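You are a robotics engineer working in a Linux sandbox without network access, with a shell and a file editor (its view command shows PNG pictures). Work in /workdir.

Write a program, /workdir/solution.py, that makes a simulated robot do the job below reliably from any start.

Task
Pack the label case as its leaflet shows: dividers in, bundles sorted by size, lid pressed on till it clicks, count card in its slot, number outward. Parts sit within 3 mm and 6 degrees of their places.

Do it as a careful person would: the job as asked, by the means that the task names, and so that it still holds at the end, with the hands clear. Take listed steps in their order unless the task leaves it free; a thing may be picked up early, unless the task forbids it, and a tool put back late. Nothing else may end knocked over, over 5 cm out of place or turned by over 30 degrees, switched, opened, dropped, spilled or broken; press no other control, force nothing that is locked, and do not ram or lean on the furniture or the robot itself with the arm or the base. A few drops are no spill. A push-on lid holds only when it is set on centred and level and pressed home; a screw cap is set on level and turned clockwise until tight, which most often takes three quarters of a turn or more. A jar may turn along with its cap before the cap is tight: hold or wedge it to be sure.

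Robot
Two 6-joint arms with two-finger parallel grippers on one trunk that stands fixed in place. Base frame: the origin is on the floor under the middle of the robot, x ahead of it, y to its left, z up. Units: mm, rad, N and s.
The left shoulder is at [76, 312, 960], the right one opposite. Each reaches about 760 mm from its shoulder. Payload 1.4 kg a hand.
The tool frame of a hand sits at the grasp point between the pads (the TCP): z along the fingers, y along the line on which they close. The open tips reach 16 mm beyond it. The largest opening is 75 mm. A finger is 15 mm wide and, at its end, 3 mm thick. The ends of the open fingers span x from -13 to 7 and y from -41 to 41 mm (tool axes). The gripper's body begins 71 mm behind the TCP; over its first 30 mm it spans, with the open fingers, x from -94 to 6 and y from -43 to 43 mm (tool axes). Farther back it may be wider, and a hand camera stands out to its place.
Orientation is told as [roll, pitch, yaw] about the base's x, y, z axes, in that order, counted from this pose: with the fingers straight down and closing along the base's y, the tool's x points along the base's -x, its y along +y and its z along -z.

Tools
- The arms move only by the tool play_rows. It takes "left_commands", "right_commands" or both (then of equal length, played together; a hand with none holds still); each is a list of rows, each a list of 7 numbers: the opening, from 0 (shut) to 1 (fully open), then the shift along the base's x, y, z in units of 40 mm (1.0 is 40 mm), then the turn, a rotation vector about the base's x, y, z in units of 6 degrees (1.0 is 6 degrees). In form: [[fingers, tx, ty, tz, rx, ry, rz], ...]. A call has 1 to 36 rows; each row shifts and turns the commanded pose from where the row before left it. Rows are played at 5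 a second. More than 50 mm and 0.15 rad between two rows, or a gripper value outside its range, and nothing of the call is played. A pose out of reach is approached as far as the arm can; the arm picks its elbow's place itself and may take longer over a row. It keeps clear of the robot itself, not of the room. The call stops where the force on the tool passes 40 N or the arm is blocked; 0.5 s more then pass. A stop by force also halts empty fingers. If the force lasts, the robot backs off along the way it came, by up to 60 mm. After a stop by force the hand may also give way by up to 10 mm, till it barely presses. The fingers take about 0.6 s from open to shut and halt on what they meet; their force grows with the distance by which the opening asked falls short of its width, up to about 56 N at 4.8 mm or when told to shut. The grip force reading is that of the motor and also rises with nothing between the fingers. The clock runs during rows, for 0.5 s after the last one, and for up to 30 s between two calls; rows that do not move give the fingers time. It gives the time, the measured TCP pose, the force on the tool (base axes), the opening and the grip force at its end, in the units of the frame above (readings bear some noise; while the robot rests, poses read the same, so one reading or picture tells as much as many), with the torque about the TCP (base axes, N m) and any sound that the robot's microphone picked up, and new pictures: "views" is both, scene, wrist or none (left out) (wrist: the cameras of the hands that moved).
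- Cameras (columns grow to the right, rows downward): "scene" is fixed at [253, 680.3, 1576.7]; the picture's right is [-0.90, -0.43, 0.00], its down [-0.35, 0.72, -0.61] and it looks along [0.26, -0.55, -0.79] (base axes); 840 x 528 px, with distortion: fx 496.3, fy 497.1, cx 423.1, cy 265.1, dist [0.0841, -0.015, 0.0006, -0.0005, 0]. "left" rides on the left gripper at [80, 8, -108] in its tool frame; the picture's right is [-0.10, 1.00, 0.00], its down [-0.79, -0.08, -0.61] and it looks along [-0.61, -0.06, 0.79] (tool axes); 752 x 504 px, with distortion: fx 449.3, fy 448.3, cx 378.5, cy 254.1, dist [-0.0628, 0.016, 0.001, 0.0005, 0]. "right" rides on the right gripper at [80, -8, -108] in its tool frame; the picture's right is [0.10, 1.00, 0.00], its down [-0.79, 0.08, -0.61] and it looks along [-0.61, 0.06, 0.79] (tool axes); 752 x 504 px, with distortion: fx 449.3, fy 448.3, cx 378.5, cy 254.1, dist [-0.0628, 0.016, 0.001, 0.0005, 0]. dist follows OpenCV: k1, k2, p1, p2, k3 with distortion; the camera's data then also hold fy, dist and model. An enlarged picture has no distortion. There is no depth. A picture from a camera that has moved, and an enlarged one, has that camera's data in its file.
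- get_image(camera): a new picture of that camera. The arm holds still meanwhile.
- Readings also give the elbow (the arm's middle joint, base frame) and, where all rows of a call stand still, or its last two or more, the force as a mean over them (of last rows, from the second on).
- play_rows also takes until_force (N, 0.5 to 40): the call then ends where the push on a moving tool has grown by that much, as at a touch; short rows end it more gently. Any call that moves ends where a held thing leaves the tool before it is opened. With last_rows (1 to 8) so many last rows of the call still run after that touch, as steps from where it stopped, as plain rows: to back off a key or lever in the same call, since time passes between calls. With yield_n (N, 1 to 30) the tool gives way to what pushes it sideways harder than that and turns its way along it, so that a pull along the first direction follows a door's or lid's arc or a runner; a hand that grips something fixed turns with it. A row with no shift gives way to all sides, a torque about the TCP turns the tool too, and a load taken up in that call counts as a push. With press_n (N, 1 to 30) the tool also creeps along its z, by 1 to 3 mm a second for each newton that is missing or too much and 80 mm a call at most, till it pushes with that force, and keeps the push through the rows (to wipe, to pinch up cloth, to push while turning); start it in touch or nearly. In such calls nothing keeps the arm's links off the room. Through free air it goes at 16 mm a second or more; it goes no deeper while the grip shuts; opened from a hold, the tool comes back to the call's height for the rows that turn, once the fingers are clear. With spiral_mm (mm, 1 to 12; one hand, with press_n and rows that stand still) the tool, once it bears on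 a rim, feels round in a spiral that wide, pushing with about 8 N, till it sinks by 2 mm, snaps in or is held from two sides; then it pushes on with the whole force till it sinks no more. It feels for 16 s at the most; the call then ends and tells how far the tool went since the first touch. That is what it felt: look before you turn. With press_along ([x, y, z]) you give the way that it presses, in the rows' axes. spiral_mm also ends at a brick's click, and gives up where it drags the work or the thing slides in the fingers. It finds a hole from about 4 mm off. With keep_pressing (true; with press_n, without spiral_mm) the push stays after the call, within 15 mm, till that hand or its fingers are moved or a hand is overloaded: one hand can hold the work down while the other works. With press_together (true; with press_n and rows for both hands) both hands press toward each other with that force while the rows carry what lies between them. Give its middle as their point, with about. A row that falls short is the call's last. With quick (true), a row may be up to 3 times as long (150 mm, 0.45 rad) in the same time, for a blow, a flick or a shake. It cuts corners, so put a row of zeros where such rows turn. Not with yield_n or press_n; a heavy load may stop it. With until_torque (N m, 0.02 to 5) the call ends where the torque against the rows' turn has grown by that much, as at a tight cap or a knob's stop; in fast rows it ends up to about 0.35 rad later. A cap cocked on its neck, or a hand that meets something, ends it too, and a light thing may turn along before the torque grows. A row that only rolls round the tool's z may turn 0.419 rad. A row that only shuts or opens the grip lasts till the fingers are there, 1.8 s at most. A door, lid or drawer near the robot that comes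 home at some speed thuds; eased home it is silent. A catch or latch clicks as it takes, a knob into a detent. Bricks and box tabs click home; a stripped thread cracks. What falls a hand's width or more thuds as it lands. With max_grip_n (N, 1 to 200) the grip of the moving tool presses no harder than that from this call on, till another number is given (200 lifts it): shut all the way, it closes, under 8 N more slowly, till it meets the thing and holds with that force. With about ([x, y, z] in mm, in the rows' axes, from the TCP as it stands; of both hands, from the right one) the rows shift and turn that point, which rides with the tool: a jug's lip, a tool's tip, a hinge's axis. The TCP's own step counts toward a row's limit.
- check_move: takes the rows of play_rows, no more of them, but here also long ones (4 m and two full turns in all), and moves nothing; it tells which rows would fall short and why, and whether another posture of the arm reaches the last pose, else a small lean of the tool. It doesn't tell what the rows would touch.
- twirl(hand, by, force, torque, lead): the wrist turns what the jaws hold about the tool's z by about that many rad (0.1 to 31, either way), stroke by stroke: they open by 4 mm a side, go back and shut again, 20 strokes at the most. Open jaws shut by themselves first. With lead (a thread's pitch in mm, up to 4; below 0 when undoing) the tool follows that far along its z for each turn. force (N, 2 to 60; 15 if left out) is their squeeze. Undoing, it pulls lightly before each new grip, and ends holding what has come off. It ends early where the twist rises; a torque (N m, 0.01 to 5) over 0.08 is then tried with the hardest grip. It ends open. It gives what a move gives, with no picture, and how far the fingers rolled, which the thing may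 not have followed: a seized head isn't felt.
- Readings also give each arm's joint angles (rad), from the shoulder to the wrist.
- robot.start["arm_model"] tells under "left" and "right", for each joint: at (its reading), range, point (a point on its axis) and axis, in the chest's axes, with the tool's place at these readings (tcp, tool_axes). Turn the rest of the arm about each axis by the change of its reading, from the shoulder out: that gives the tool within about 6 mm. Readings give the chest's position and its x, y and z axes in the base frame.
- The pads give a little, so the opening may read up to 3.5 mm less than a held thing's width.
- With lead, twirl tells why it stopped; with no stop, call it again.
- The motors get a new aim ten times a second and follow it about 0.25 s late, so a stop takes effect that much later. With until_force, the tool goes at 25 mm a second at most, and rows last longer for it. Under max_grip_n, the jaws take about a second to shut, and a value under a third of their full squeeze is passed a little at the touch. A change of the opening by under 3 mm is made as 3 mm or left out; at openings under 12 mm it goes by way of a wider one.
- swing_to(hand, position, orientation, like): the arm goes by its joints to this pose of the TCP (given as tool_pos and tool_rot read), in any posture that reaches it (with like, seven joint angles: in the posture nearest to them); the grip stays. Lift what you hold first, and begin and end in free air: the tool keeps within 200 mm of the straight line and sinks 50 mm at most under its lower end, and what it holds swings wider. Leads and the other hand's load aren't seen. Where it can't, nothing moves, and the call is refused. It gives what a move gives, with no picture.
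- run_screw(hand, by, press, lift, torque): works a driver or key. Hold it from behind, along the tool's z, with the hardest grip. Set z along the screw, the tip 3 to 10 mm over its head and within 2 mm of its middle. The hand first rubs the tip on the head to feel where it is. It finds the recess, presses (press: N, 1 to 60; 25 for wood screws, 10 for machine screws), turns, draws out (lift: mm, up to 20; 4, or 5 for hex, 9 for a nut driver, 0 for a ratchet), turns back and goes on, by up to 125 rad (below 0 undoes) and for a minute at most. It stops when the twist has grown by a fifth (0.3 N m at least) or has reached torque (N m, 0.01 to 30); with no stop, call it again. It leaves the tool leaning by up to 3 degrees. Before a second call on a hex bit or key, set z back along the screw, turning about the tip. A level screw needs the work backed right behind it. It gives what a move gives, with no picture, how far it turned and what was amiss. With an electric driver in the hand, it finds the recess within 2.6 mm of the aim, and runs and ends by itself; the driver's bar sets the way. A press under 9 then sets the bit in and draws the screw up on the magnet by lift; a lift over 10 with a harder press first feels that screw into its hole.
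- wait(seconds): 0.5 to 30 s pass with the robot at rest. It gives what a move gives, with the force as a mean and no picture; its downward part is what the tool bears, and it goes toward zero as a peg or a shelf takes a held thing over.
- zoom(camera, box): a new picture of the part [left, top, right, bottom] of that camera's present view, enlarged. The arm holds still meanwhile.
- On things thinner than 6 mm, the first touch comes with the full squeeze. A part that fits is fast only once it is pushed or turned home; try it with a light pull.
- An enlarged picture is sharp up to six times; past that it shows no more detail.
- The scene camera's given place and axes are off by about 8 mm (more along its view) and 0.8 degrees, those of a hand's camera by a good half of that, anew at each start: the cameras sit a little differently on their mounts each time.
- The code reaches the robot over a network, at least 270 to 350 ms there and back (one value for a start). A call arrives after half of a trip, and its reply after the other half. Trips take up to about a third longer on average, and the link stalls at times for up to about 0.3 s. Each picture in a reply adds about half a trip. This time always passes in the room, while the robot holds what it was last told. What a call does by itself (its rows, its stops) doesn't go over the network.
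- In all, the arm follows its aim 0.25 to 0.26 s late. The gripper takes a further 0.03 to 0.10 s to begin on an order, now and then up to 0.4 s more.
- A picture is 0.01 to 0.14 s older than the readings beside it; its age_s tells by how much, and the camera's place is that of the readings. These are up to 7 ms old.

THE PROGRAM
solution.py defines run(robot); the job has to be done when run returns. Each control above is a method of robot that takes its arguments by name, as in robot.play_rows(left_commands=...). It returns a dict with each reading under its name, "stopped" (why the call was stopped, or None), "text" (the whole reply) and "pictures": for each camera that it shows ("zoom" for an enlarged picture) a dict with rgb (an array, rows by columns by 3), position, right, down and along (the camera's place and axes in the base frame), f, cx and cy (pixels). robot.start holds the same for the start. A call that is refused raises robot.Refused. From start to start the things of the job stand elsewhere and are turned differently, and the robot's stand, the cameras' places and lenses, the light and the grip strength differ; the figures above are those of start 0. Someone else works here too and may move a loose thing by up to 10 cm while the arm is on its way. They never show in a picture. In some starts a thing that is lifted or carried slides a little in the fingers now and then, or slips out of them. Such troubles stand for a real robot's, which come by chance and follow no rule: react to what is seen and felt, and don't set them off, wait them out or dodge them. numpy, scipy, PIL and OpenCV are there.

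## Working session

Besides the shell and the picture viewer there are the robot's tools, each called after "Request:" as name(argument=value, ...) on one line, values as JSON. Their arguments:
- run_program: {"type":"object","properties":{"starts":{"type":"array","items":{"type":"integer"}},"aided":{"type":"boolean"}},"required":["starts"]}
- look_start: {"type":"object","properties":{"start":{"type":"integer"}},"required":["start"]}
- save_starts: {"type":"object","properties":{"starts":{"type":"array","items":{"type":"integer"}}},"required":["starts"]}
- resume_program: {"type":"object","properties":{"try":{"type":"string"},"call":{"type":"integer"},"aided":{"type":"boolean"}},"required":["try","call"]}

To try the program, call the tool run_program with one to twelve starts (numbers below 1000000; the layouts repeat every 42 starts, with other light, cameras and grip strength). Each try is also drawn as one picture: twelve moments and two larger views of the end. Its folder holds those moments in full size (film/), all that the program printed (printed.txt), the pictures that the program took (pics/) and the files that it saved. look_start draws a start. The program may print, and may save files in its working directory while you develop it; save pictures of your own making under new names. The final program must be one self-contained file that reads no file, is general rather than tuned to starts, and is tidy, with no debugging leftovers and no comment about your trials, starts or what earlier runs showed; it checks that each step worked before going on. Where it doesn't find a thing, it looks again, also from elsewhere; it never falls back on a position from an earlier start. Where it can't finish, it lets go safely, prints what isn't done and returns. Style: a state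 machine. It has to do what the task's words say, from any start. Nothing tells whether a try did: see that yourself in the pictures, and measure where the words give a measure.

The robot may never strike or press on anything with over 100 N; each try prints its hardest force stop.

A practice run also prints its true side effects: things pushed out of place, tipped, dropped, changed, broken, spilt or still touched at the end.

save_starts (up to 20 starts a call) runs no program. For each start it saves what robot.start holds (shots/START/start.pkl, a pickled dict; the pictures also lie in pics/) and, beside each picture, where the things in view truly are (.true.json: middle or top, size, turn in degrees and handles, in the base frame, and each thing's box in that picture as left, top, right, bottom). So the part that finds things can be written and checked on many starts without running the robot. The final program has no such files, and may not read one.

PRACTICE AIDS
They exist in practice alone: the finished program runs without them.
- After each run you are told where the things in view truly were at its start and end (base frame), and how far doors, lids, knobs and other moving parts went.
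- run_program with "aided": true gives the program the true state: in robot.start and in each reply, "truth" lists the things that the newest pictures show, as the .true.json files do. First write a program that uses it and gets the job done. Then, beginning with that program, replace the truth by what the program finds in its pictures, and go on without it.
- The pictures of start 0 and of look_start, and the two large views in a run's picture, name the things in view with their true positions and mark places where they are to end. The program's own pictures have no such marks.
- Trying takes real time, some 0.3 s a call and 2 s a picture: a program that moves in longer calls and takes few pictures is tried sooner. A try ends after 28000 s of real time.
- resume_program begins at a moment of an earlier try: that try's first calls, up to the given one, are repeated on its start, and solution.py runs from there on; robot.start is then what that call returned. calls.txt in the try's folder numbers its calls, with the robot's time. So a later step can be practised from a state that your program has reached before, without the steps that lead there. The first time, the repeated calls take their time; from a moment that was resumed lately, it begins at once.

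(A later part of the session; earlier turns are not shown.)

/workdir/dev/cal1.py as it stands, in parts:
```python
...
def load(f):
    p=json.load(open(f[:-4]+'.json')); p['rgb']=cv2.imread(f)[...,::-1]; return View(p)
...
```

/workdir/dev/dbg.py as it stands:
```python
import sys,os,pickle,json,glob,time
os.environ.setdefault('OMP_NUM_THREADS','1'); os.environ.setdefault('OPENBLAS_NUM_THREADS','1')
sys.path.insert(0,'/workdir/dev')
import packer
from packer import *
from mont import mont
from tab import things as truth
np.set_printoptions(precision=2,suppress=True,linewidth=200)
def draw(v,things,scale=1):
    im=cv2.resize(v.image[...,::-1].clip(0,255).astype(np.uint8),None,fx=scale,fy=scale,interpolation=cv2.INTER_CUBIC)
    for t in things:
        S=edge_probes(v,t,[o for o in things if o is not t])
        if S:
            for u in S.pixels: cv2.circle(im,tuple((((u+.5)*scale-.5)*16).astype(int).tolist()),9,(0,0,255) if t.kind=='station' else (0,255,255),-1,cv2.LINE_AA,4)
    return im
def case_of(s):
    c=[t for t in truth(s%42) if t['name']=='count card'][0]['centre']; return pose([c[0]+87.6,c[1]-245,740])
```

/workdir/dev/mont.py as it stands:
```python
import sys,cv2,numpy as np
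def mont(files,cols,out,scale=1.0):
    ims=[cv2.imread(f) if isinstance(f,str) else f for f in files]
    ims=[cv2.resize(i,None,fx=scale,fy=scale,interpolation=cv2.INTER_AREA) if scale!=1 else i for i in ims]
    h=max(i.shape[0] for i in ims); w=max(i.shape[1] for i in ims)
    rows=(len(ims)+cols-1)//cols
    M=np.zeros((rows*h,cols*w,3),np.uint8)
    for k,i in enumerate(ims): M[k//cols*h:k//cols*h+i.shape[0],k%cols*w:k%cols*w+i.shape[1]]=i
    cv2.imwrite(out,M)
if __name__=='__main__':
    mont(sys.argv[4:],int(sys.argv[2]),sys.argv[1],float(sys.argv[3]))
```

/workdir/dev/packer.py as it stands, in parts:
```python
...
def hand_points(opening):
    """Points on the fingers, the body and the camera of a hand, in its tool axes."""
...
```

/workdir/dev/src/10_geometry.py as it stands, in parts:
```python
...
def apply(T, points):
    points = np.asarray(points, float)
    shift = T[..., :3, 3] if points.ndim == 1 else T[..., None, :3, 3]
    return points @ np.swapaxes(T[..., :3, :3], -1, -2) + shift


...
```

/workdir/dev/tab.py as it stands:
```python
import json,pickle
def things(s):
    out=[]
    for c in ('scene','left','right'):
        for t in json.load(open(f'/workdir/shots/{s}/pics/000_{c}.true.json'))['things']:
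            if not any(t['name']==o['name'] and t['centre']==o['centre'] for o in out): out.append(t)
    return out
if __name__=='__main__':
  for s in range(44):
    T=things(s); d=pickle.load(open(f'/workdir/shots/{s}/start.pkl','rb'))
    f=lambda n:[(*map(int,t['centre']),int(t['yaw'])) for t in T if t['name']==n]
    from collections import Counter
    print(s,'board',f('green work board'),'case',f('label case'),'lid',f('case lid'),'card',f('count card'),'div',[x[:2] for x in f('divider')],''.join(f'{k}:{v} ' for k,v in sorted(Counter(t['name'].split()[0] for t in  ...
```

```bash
            spots = [m for m in HOLDERS if all(length(t.middle[:2] - m) > 20 for t in self.place.others(thing))]
            turns = turn(Z, [np.pi / 2, -np.pi / 2])
        else:
            spots = list(self.relief.free_spots(12 if thing.pose[2, 2] > 0.75 else 6)) * (thing.kind != "lid")
            rolls = [0] if thing.pose[2, 2] > 0.75 else [0, np.pi / 2, -np.pi / 2]
            turns = (turn(Z, np.radians(np.arange(0, 360, 20)))[:, None] @ turn(X, rolls)).reshape(-1, 4, 4)
        return np.array([pose((*spot, thing.reach(turned))) @ turned for spot in spots for turned in turns])

    def transfer(self, thing, step, relays):
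        """The first move of the cheapest way to pack a thing, setting it down on the way if relays is set."""
        grips, widths, _ = grips_on(thing.kind)
        goals = self.place.case.pose @ step.goal @ thing.twins()
        rests = self.resting_places(thing) if relays else []
        ahead = {arm: self.puts(arm, thing, goals, True) for arm in self.arms}
        if len(rests):
            packing, setting = ahead, {arm: self.puts(arm, thing, rests, False) for arm in self.arms}
            taking = {arm: self.picks(arm, thing, rests)[0] for arm in self.arms}
            for _ in range(2):
                onward = RELAY_COST + np.min([(taking[arm] + ahead[arm][0].min(0)).min(1) for arm in self.arms], 0)
                ahead = {arm: (np.r_[packing[arm][0], setting[arm][0] + onward[:, None]],
                               np.r_[packing[arm][1], setting[arm][1]]) for arm in self.arms}
        plans = []
        for arm, (costs, targets) in ahead.items():
            picking, chosen, ways = self.picks(arm, thing, thing.pose[None])
            node, grip = np.unravel_index((picking + costs).argmin(), costs.shape)
            _, gap, tools = ways[chosen[0, grip]]
            final = node < len(goals)
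            target = (inverse(self.place.case.pose) if final else np.eye(4)) @ targets[node, grip]
            plans.append(Plan(arm, thing, grips[grip], tools[grip], widths[grip], gap, target, final,
                              picking[0, grip] + costs[node, grip]))
        return min(plans, key=lambda plan: plan.cost)

    def viewpoint(self, arms, spot, sight, distance=290):
        """An arm and a tool pose that show a spot above the fingertips, as nearly along sight as can be."""
        turns = turn(Z, np.radians(np.arange(-105, 106, 15)))[:, None] @ turn(Y, np.radians(np.arange(-35, 31, 5)))
        found = []
        for arm in arms:
            ahead = arm.mount[:3, :3] @ [0, -0.25, 0.968]
            tools = pose(spot) @ turns.reshape(-1, 4, 4) @ FINGERS_DOWN @ pose(-arm.mount[:3, 3] - distance * ahead)
            costs = self.strain(arm, tools, WIDE_OPEN) - 6 * tools[:, :3, :3] @ ahead @ sight / length(sight) - tools[:, 1, 1]
            found.append((costs.min(), arm, tools[costs.argmin()]))
        cost, arm, tool = min(found, key=lambda f: f[0])
        return (arm, tool) if np.isfinite(cost) else None

    def path(self, arm, goal):
        """Tool poses that lead up, across and down to a goal, as low as leaves enough room."""
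        points, held = hand_points(round(max(arm.width, arm.opening))), self.place.held
        if held:
            points = np.r_[points, apply(self.place.in_hand, held.outline())]
        ends, found = np.array([arm.tool, goal]), []
        lowest = apply(ends, points)[..., 2].min(1)
        for ahead, level in itertools.product((0, 40, 90), (0, 38, 50, 65, 90, 130)):
            levels = np.maximum(lowest, level)
            joints = arm.joints_for(pose((levels - lowest)[:, None] * Z) @ ends)
            count = 3 + int(max(np.ptp(joints, axis=0).max() / 0.12, length(np.ptp(ends[:, :3, 3], axis=0)) / 30))
            shares = np.linspace(0, 1, 3 * count - 2)
            tools = arm.tool_for(np.linspace(*joints, len(shares)))
            tools[:, 2, 3] += np.linspace(*levels, len(shares)) - apply(tools, points)[..., 2].min(1)
            tools[:, 0, 3] += ahead * np.sin(np.pi * shares)
            room = self.relief.room(tools, points)
            found.append((room.min() + room.mean() + 300 * min(arm.leeway(tools).min(), 0), tools[::3]))
            if found[-1][0] >= 2 * max(Relief.MARGINS):
                break
        return [*max(found, key=lambda f: f[0])[1], goal]


EOF
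python - <<'EOF'
p='/workdir/dev/src/40_arm.py'; s=open(p).read()
s=s.replace('''    def tool_for(self, joints):''','''    @property
    def robot_frame(self):
        return self.stand @ nudged(np.eye(4), self.errors[:6] * (1, 1, 1, 0, 0, 0)) @ inverse(self.foot)

    def tool_for(self, joints):''')
open(p,'w').write(s)
EOF
cd /workdir; sh dev/build.sh; cat > dev/t3.py <<'EOF'
from dbg import *
D=pickle.load(open('dev/self.pkl','rb'))
import collections
R=Relief([b._replace(pose=pose([-500,0,-740])@b.pose) for b in surroundings(np.eye(4))[:3]])
P=np.array([pose([-500,0,-740])@d[0] for d in D]); m=np.array([d[1] for d in D])
need=np.array([[R.room(pose([x,0,0])@P[m],hand_points(75))>0] for x in range(-60,100,5)])[:,0]
first=np.array([np.arange(-60,100,5)[max(np.flatnonzero(~c),default=-1)+1 if c[-1] else -1] for c in need.T])
print(np.percentile(first,[0,2,5,10,25,50,75,90,100]))
for p,f in zip(P[m],first):
    if f<-4: print(f,p[:3,3]+[500,0,740],'cam',apply(p,[88,8,-118])+[500,0,740],joints_at(pose([440,-300,-220])@p))
EOF
python dev/t3.py
```

```text
[-60. -60. -30. -25. -15. -10.  10.  30.  80.]
-10 [199.   292.58 867.09] cam [165.21 347.87 999.5 ] [-0.34 -0.11  2.45  0.96 -0.1   0.55]
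-10 [207.   211.2  803.36] cam [202.23 235.82 948.63] [-0.75  0.51  2.17  0.92 -0.14  0.27]
-60 [304.   462.32 822.41] cam [164.64 442.98 866.41] [ 0.69 -0.    2.6  -0.02  0.28  0.41]
-25 [228.   249.81 762.51] cam [235.89 245.82 909.67] [-0.85  0.69  2.29  0.68 -0.43  0.63]
-15 [212.   383.34 848.45] cam [181.24 243.19 882.28] [ 0.08 -0.45  2.76  0.63 -0.67 -1.26]
-25 [221.   386.56 804.13] cam [180.99 474.5  915.47] [ 0.32 -0.06  2.64  0.54  0.07  1.38]
-30 [201.   300.3  870.22] cam [182.03 394.53 981.99] [-0.2  -0.41  2.58  0.94  0.06  1.08]
-10 [207.   276.2  856.06] cam [222.28 415.7  901.19] [ 0.24 -0.27  2.6   1.01  0.59  1.92]
-15 [216.   429.81 828.71] cam [185.26 319.94 922.07] [ 0.7  -0.13  2.57  0.51 -0.15 -0.65]
-10 [205.   340.68 822.67] cam [170.48 302.82 960.9 ] [ 0.54  0.18  2.42  0.8   0.13 -0.44]
-20 [219.    14.13 795.96] cam [140.87 -62.47 894.75] [-1.03  0.44  2.05  0.71 -0.18 -1.89]
-5 [180.    25.56 803.8 ] cam [130.67  22.35 942.68] [-0.88  0.52  2.02  0.75  0.27 -1.09]
-30 [233.   349.93 817.56] cam [229.19 296.37 954.85] [ 0.69  0.13  2.5   0.68  0.22 -0.94]
-25 [226.    72.29 776.96] cam [206.01 172.27 883.43] [-0.97  0.4   2.23  0.41  0.04  0.32]
-5 [177.    81.8  798.02] cam [129.59  99.79 936.44] [-0.86  0.51  2.07  0.8   0.18 -0.63]
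-60 [197.    65.63 871.27] cam [140.42 180.59 944.17] [-1.04 -0.11  2.39  0.45  0.    0.01]
-10 [187.   265.53 900.55] cam [ 206.75  356.55 1014.82] [-0.53 -0.5   2.51  1.12  0.04  1.17]
-10 [204.   406.25 860.04] cam [202.72 476.6  989.58] [ 0.25 -0.34  2.63  0.83 -0.14  1.69]
-5 [197.   -71.59 747.58] cam [176.94 -83.84 893.12] [-0.93  0.74  2.04  0.23  0.47 -1.85]
-30 [230.   413.76 851.86] cam [238.45 429.91 998.15] [-0.05 -0.13  2.71  0.58 -0.53  1.55]
-15 [213.   -79.71 834.94] cam [173.48  27.4  928.2 ] [-1.19  0.58  1.65  0.67 -0.01 -0.04]
-10 [317.   210.22 760.34] cam [176.3  184.58 796.07] [-0.52  0.25  2.76 -0.41 -0.45 -0.63]
-10 [204.   373.61 856.22] cam [174.84 280.93 967.08] [ 0.6  -0.25  2.54  0.79 -0.05 -0.74]
-5 [163.   361.93 896.74] cam [  87.57  412.82 1012.72] [ 0.3  -0.48  2.52  1.09  0.02  0.8 ]
-15 [209.   424.32 827.9 ] cam [174.51 498.7  950.41] [ 0.42 -0.09  2.58  0.66 -0.05  1.46]
-10 [205.   366.22 752.05] cam [197.91 369.96 899.25] [ 0.75  0.79  2.14  0.82  0.23 -0.31]
-25 [236.   301.16 797.67] cam [246.66 330.57 941.73] [-0.58  0.23  2.59  0.53 -0.38  1.04]
-20 [219.   250.83 804.14] cam [211.84 257.19 951.25] [ 0.46  0.41  2.54  0.62  0.54 -0.85]
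-20 [225.   235.97 797.39] cam [145.75 146.52 883.71] [-0.41 -0.11  2.71  0.46 -0.29 -1.31]
-60 [200.   -59.42 871.36] cam [ 166.86  -91.93 1011.28] [-0.97  0.36  1.94  0.73  0.31 -1.93]
-15 [211.   395.95 815.25] cam [126.16 473.92 907.2 ] [ 0.56 -0.16  2.66  0.56  0.24  1.23]
-10 [181.    40.86 836.92] cam [ 95.62  23.47 955.83] [-0.98  0.25  2.14  0.75  0.01 -1.27]
-10 [181.   197.88 821.28] cam [ 66.07 198.19 913.6 ] [-0.7  -0.31  2.74  0.53 -0.17 -0.75]
-30 [316.   359.98 812.6 ] cam [176.52 349.05 859.05] [ 0.26 -0.1   2.75 -0.11  0.07  0.1 ]
-15 [192.   291.15 892.69] cam [ 209.92  377.49 1010.82] [-0.39 -0.51  2.55  1.1  -0.    1.29]
-10 [242.   134.57 753.96] cam [178.34  20.   821.43] [-0.86  0.42  2.35  0.57 -0.41 -2.03]
-60 [205.   120.01 868.5 ] cam [214.82 261.62 908.27] [-0.66 -0.36  2.63  0.43  0.51  0.81]
-20 [215.   100.45 803.94] cam [126.58  31.7  899.8 ] [-0.88  0.18  2.37  0.6  -0.22 -1.62]
-25 [225.   379.6  777.78] cam [221.83 485.5  880.28] [0.36 0.03 2.7  0.45 0.15 1.83]
-10 [202.   271.25 861.78] cam [153.94 167.66 955.  ] [-0.18 -0.44  2.62  0.92 -0.24 -1.38]
-30 [244.   395.06 786.25] cam [169.49 296.19 866.27] [ 0.43 -0.03  2.73  0.14 -0.18 -0.53]
-10 [190.   332.91 812.69] cam [174.21 348.21 958.46] [-0.05  0.39  2.34  0.89 -0.16  0.3 ]
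-60 [198.    26.8  875.08] cam [164.62 138.18 965.7 ] [-1.1   0.13  2.1   0.64  0.03  0.1 ]
-10 [199.   224.99 830.51] cam [172.03 209.13 974.57] [ 0.01  0.19  2.45  0.82  0.3  -0.73]
-15 [187.    38.25 810.98] cam [ 68.16  53.59 896.85] [-1.14  0.24  2.27  0.49 -0.27 -1.06]
-30 [242.   -49.79 783.38] cam [264.3   32.08 903.92] [-1.16  0.82  1.48  0.87 -0.02  0.58]
-5 [307.   -29.54 796.06] cam [177.46 -79.5  845.62] [-1.06  0.68  1.69  0.72 -0.58 -1.47]
-10 [202.   216.86 752.79] cam [160.77 268.05 884.75] [-0.6   0.42  2.46  0.45 -0.03  0.16]
-25 [225.    -4.64 795.93] cam [231.28  82.15 914.92] [-1.13  0.64  1.75  0.77 -0.    0.42]
-10 [202.   161.39 751.55] cam [196.72 182.85 897.3 ] [-0.84  0.78  1.99  0.87 -0.06  0.1 ]
-10 [276.   419.37 817.  ] cam [179.24 314.76 854.79] [ 0.37 -0.19  2.82 -0.09 -0.31 -0.42]
-20 [189.   318.23 915.81] cam [185.56 180.85 969.15] [-0.24 -0.48  2.45  1.34 -0.54 -1.9 ]
-25 [225.    44.72 751.66] cam [201.76 142.38 859.62] [-1.02  0.54  2.13  0.37  0.03  0.24]
-20 [199.   265.02 869.12] cam [143.8  139.75 923.83] [-0.59 -0.37  2.58  1.07 -0.53 -1.84]
-20 [279.   396.83 759.38] cam [171.38 385.77 859.52] [0.4  0.3  2.49 0.18 0.04 0.22]
-25 [227.   202.23 785.19] cam [239.63 335.7  846.51] [-0.32 -0.04  2.75  0.27  0.48  1.24]
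-10 [184.   -61.98 852.91] cam [ 92.55 -90.88 964.87] [-1.15  0.51  1.69  0.94 -0.07 -1.54]
-20 [216.   411.52 800.42] cam [197.78 467.88 935.42] [ 0.2   0.08  2.63  0.49 -0.22  1.32]
-20 [188.   210.66 875.42] cam [102.02 160.81 984.3 ] [-0.45 -0.36  2.52  0.93 -0.08 -1.06]
-20 [229.   345.58 751.63] cam [189.66 221.11 820.11] [ 0.09  0.09  2.86  0.04 -0.42 -1.2 ]
-15 [190.   -56.06 859.42] cam [ 71.04  22.55 896.86] [-1.36  0.23  2.14  0.27 -0.48 -0.71]
-10 [181.    45.79 801.95] cam [ 72.86  59.49 901.2 ] [-1.09  0.27  2.26  0.51 -0.16 -1.03]
-10 [180.   203.02 912.91] cam [ 169.11  105.3  1022.76] [-0.51 -0.51  2.46  1.23 -0.08 -2.05]
-25 [230.   156.32 807.06] cam [241.67 229.68 934.4 ] [-0.89  0.26  2.31  0.66 -0.08  0.73]
-15 [200.    39.03 789.79] cam [114.08  -1.84 902.39] [-0.96  0.36  2.21  0.56 -0.06 -1.49]
-30 [237.    67.52 783.25] cam [255.65 149.94 904.04] [-1.03  0.49  2.06  0.61 -0.02  0.67]
-25 [227.   295.73 817.35] cam [240.94 372.91 942.17] [-0.36 -0.12  2.66  0.62 -0.08  1.28]
-10 [190.   136.22 853.3 ] cam [ 82.47  87.66 941.68] [-0.92 -0.14  2.45  0.78 -0.28 -1.41]
-25 [226.   271.95 783.04] cam [217.56 383.94 878.54] [-0.2  -0.06  2.75  0.37  0.21  1.22]
-10 [299.   339.38 748.44] cam [176.92 342.05 831.03] [ 0.17  0.27  2.64 -0.1   0.04  0.12]
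-20 [221.    60.84 825.53] cam [129.9  -36.02 889.17] [-1.1   0.34  2.07  0.93 -0.44 -2.02]
-50 [260.   117.5  800.72] cam [166.76  23.92 866.15] [-0.87  0.28  2.27  0.66 -0.46 -1.74]
-10 [199.   -41.33 857.9 ] cam [146.62 -88.89 987.23] [-1.01  0.37  1.91  0.81  0.14 -1.86]
-35 [234.   230.18 860.73] cam [ 228.47  213.2  1007.06] [ 0.32 -0.15  2.68  0.71  0.52 -1.38]
-5 [177.   183.96 795.53] cam [140.13 200.06 937.36] [-0.57  0.41  2.31  0.78  0.13 -0.33]
-5 [194.   373.57 851.63] cam [157.71 417.07 987.73] [ 0.09 -0.05  2.5   0.87 -0.18  0.81]
-5 [177.    10.13 829.61] cam [102.25   1.18 956.36] [-1.    0.39  2.01  0.78  0.1  -1.22]
-15 [222.   386.42 828.51] cam [218.32 350.79 971.51] [ 0.91  0.26  2.35  0.83  0.28 -0.74]
-15 [212.     4.76 816.99] cam [ 93.92  71.56 874.66] [-1.19  0.22  2.31  0.2  -0.34 -0.66]
-25 [181.   217.06 874.24] cam [ 149.8   206.62 1017.94] [-0.12  0.05  2.38  1.05  0.26 -0.64]
-25 [236.   224.34 765.02] cam [254.04 300.64 889.86] [-0.67  0.25  2.58  0.35 -0.07  1.03]
-60 [193.   100.08 872.8 ] cam [127.04 204.27 953.58] [-0.99 -0.19  2.43  0.55 -0.02 -0.04]
-15 [171.   117.77 866.08] cam [104.15 129.   996.99] [-0.8   0.12  2.22  0.93  0.11 -0.74]
-5 [190.   462.43 852.63] cam [130.06 515.02 976.62] [ 0.64 -0.05  2.42  0.79 -0.07  1.26]
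-30 [240.   176.88 837.29] cam [101.66 204.11 880.33] [-0.77 -0.39  2.81  0.2  -0.36 -0.54]
-5 [193.    80.92 823.19] cam [150.45  57.59 962.4 ] [-0.67  0.25  2.32  0.64  0.3  -1.32]
-10 [209.   212.5  754.69] cam [204.11 222.66 901.67] [ 0.22  0.66  2.53  0.38  0.57 -0.88]
-60 [169.   39.3 870. ] cam [ 56.75  64.17 962.28] [-1.17  0.1   2.16  0.76 -0.21 -1.01]
-5 [203.   416.   853.11] cam [ 211.48  414.55 1000.28] [-0.11  0.03  2.66  0.68 -0.63  1.18]
-5 [202.   280.57 855.19] cam [135.55 168.66 924.43] [-0.35 -0.48  2.68  0.88 -0.44 -1.44]
-20 [218.   161.37 792.43] cam [202.09 117.29 932.2 ] [-0.26  0.09  2.73  0.3   0.32 -1.66]
-10 [227.   272.31 776.96] cam [185.63 383.26 864.77] [-0.14 -0.07  2.8   0.25  0.25  0.99]
-25 [229.   108.85 799.22] cam [221.1  104.71 946.36] [-0.34  0.2   2.84 -0.14  0.57 -2.01]
-15 [216.   277.98 828.85] cam [205.81 254.05 973.96] [ 0.51  0.11  2.58  0.73  0.39 -0.92]
-20 [218.   129.52 797.78] cam [184.6   61.27 924.1 ] [-0.57  0.09  2.57  0.45  0.1  -1.79]
-5 [183.   247.43 795.05] cam [155.46 245.32 939.85] [-0.05  0.4   2.41  0.76  0.18 -0.38]
-10 [188.   310.52 889.4 ] cam [ 200.09  354.03 1029.73] [-0.62 -0.35  2.58  1.08 -0.29  1.02]
-5 [187.   176.29 843.59] cam [113.65 143.58 967.22] [-0.5  -0.1   2.51  0.77  0.06 -1.02]
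-5 [291.   471.14 753.14] cam [177.6  403.37 818.56] [ 0.64  0.31  2.59 -0.23  0.02  0.04]
-10 [241.   102.61 763.9 ] cam [177.96   0.22 849.18] [-0.86  0.39  2.31  0.56 -0.29 -1.96]
-5 [193.   389.03 830.3 ] cam [166.28 416.81 972.59] [ 0.14  0.17  2.44  0.82 -0.25  0.7 ]
-10 [197.    22.33 843.45] cam [124.9  103.15 943.46] [-1.1   0.27  2.06  0.63 -0.06 -0.33]
-5 [177.   394.91 840.7 ] cam [ 68.54 419.88 937.36] [ 0.64 -0.38  2.68  0.69  0.15  0.79]
-5 [174.    46.69 787.39] cam [ 99.52  40.34 914.45] [-0.94  0.41  2.2   0.58  0.1  -1.13]
-10 [195.   342.81 917.66] cam [ 210.63  401.57 1051.95] [-0.28 -0.54  2.52  1.2  -0.22  1.42]
-5 [184.   413.96 801.28] cam [134.34 443.53 936.9 ] [ 0.39  0.18  2.51  0.62 -0.17  0.77]
-20 [223.   193.51 755.39] cam [215.04 314.78 838.82] [-0.53  0.13  2.76  0.04  0.26  0.88]
-15 [213.    90.67 770.03] cam [131.27  24.22 873.16] [-0.87  0.31  2.4   0.45 -0.15 -1.63]
-5 [201.   376.8  852.62] cam [161.83 489.92 938.65] [ 0.55 -0.31  2.59  0.91  0.3   1.73]
-10 [203.   -25.46 865.78] cam [212.18  90.   956.98] [-1.16  0.33  1.89  0.68  0.11  0.41]
-10 [204.    14.3  839.57] cam [158.59 105.29 946.3 ] [-1.1   0.37  1.95  0.7  -0.01 -0.07]
-10 [187.     9.7  830.67] cam [101.91 -20.84 947.12] [-1.03  0.34  2.05  0.75 -0.02 -1.46]
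-5 [196.   352.29 751.31] cam [177.75 341.94 897.23] [ 0.61  0.66  2.28  0.69  0.14 -0.26]
-20 [225.   188.1  797.91] cam [178.32  85.69 893.12] [-0.57  0.02  2.59  0.58 -0.22 -1.79]
-10 [210.   147.32 819.41] cam [205.97 197.1  958.11] [-0.95  0.41  2.11  0.9  -0.11  0.36]
-5 [177.   367.33 894.38] cam [ 164.82  464.66 1004.43] [ 0.3  -0.55  2.55  1.15  0.09  1.67]
-15 [214.    85.01 826.2 ] cam [219.12 181.   937.97] [-1.01  0.24  2.19  0.65  0.03  0.53]
-55 [190.   420.38 869.76] cam [113.93 501.48 966.54] [ 0.7  -0.3   2.5   0.91  0.21  1.45]
-10 [200.   256.01 854.2 ] cam [119.26 142.63 902.77] [-0.7  -0.36  2.65  0.94 -0.59 -1.73]
-5 [201.   220.16 859.33] cam [ 188.17  186.67 1002.31] [ 0.16 -0.22  2.66  0.82  0.38 -1.25]
-5 [201.    47.76 849.67] cam [179.3   14.7  991.68] [-0.72  0.06  2.45  0.5   0.35 -1.94]
-5 [202.   284.01 845.83] cam [194.31 286.41 993.03] [ 0.5   0.31  2.38  0.98  0.37 -0.55]
-20 [221.   235.15 785.96] cam [213.19 238.82 933.13] [ 0.4   0.43  2.64  0.41  0.58 -1.01]
-25 [238.   244.89 766.9 ] cam [242.06 163.66 889.85] [-0.01  0.09  2.77  0.27  0.06 -1.73]
-5 [311.    35.99 794.98] cam [174.35  10.06 843.84] [-0.96  0.45  2.09  0.36 -0.55 -1.13]
-20 [213.   -47.17 762.51] cam [ 154.96 -113.85  880.48] [-1.05  0.62  1.93  0.58 -0.   -2.  ]
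-5 [194.   168.15 837.75] cam [160.24 207.49 975.75] [-0.75  0.31  2.17  0.95  0.01 -0.05]
-10 [193.   112.16 826.72] cam [114.86  73.2  945.5 ] [-0.76  0.08  2.41  0.66  0.01 -1.32]
-10 [229.   181.34 757.46] cam [179.49  64.26 832.12] [-0.72  0.27  2.55  0.48 -0.37 -1.98]
-15 [200.   -44.16 816.5 ] cam [ 68.73 -67.53 879.38] [-1.29  0.52  1.84  0.76 -0.49 -1.52]
-15 [206.   236.84 768.64] cam [169.81 196.02 905.6 ] [ 0.05  0.26  2.64  0.39  0.21 -0.93]
-5 [253.   -79.49 782.16] cam [173.2   18.22 858.42] [-1.12  0.63  1.82  0.32 -0.11 -0.27]
-5 [183.   203.39 813.12] cam [138.33 226.94 951.62] [-0.54  0.28  2.35  0.8   0.06 -0.21]
-10 [188.   129.62 823.75] cam [ 73.39 109.11 914.17] [-0.93 -0.06  2.53  0.57 -0.25 -1.17]
-20 [217.   276.09 785.03] cam [156.68 202.56 897.67] [ 0.02 -0.02  2.72  0.4  -0.05 -0.94]
-5 [171.   272.17 920.25] cam [ 155.54  248.35 1064.91] [ 0.51 -0.25  2.45  1.28  0.31 -0.72]
-15 [202.   221.16 785.39] cam [ 95.1  188.85 881.63] [-0.47 -0.1   2.78  0.32 -0.16 -0.83]
-15 [209.   228.38 766.27] cam [182.64 285.06 899.78] [-0.62  0.37  2.46  0.51 -0.08  0.38]
-10 [230.   127.99 748.91] cam [195.6  266.94 784.13] [-0.61  0.27  2.91 -0.61  0.4   0.54]
-20 [219.   429.65 764.44] cam [217.64 493.26 897.42] [ 0.31  0.18  2.75  0.18 -0.19  1.74]
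-20 [230.   386.61 794.86] cam [228.65 320.34 926.54] [ 0.77  0.21  2.48  0.56  0.14 -0.89]
```

```bash
cd /workdir; cat > dev/t3.py <<'EOF'
from dbg import *
D=pickle.load(open('dev/self.pkl','rb'))
P=np.array([d[0] for d in D if d[1]]); H=apply(P,hand_points(75)); res=[]
for sx,sz,fx,fw in itertools.product((160,165,170,175),(855,865,875,885),(120,135,150),(55,70,85)):
    need=np.maximum(np.where(H[...,2]<sz,sx-H[...,0],-99),np.where(abs(H[...,1]-300)<fw,fx-H[...,0],-99)).max(1)
    depth=np.maximum(np.minimum(sz-H[...,2],sx-H[...,0]),np.minimum(fw-abs(H[...,1]-300),fx-H[...,0])).max(1)
    res.append((np.mean(np.where(depth<0,-4*depth,depth)),sx,sz,fx,fw,np.percentile(depth,[0,2,10,25,50,75,90,100]).round()))
for r in sorted(res,key=lambda r:r[0])[:4]: print(r)
EOF
python dev/t3.py
```

```text
(np.float64(13.166015127383563), 175, 855, 135, 55, array([-12.,  -7.,  -3.,   3.,  10.,  15.,  23.,  46.]))
(np.float64(13.813778562521708), 170, 855, 135, 55, array([-13., -11.,  -6.,   0.,   6.,  11.,  22.,  41.]))
(np.float64(14.199422165054685), 175, 865, 135, 55, array([-8., -6., -2.,  6., 12., 15., 24., 46.]))
(np.float64(14.205982072427709), 175, 855, 120, 55, array([-22., -15.,  -5.,   2.,   8.,  14.,  20.,  46.]))
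```

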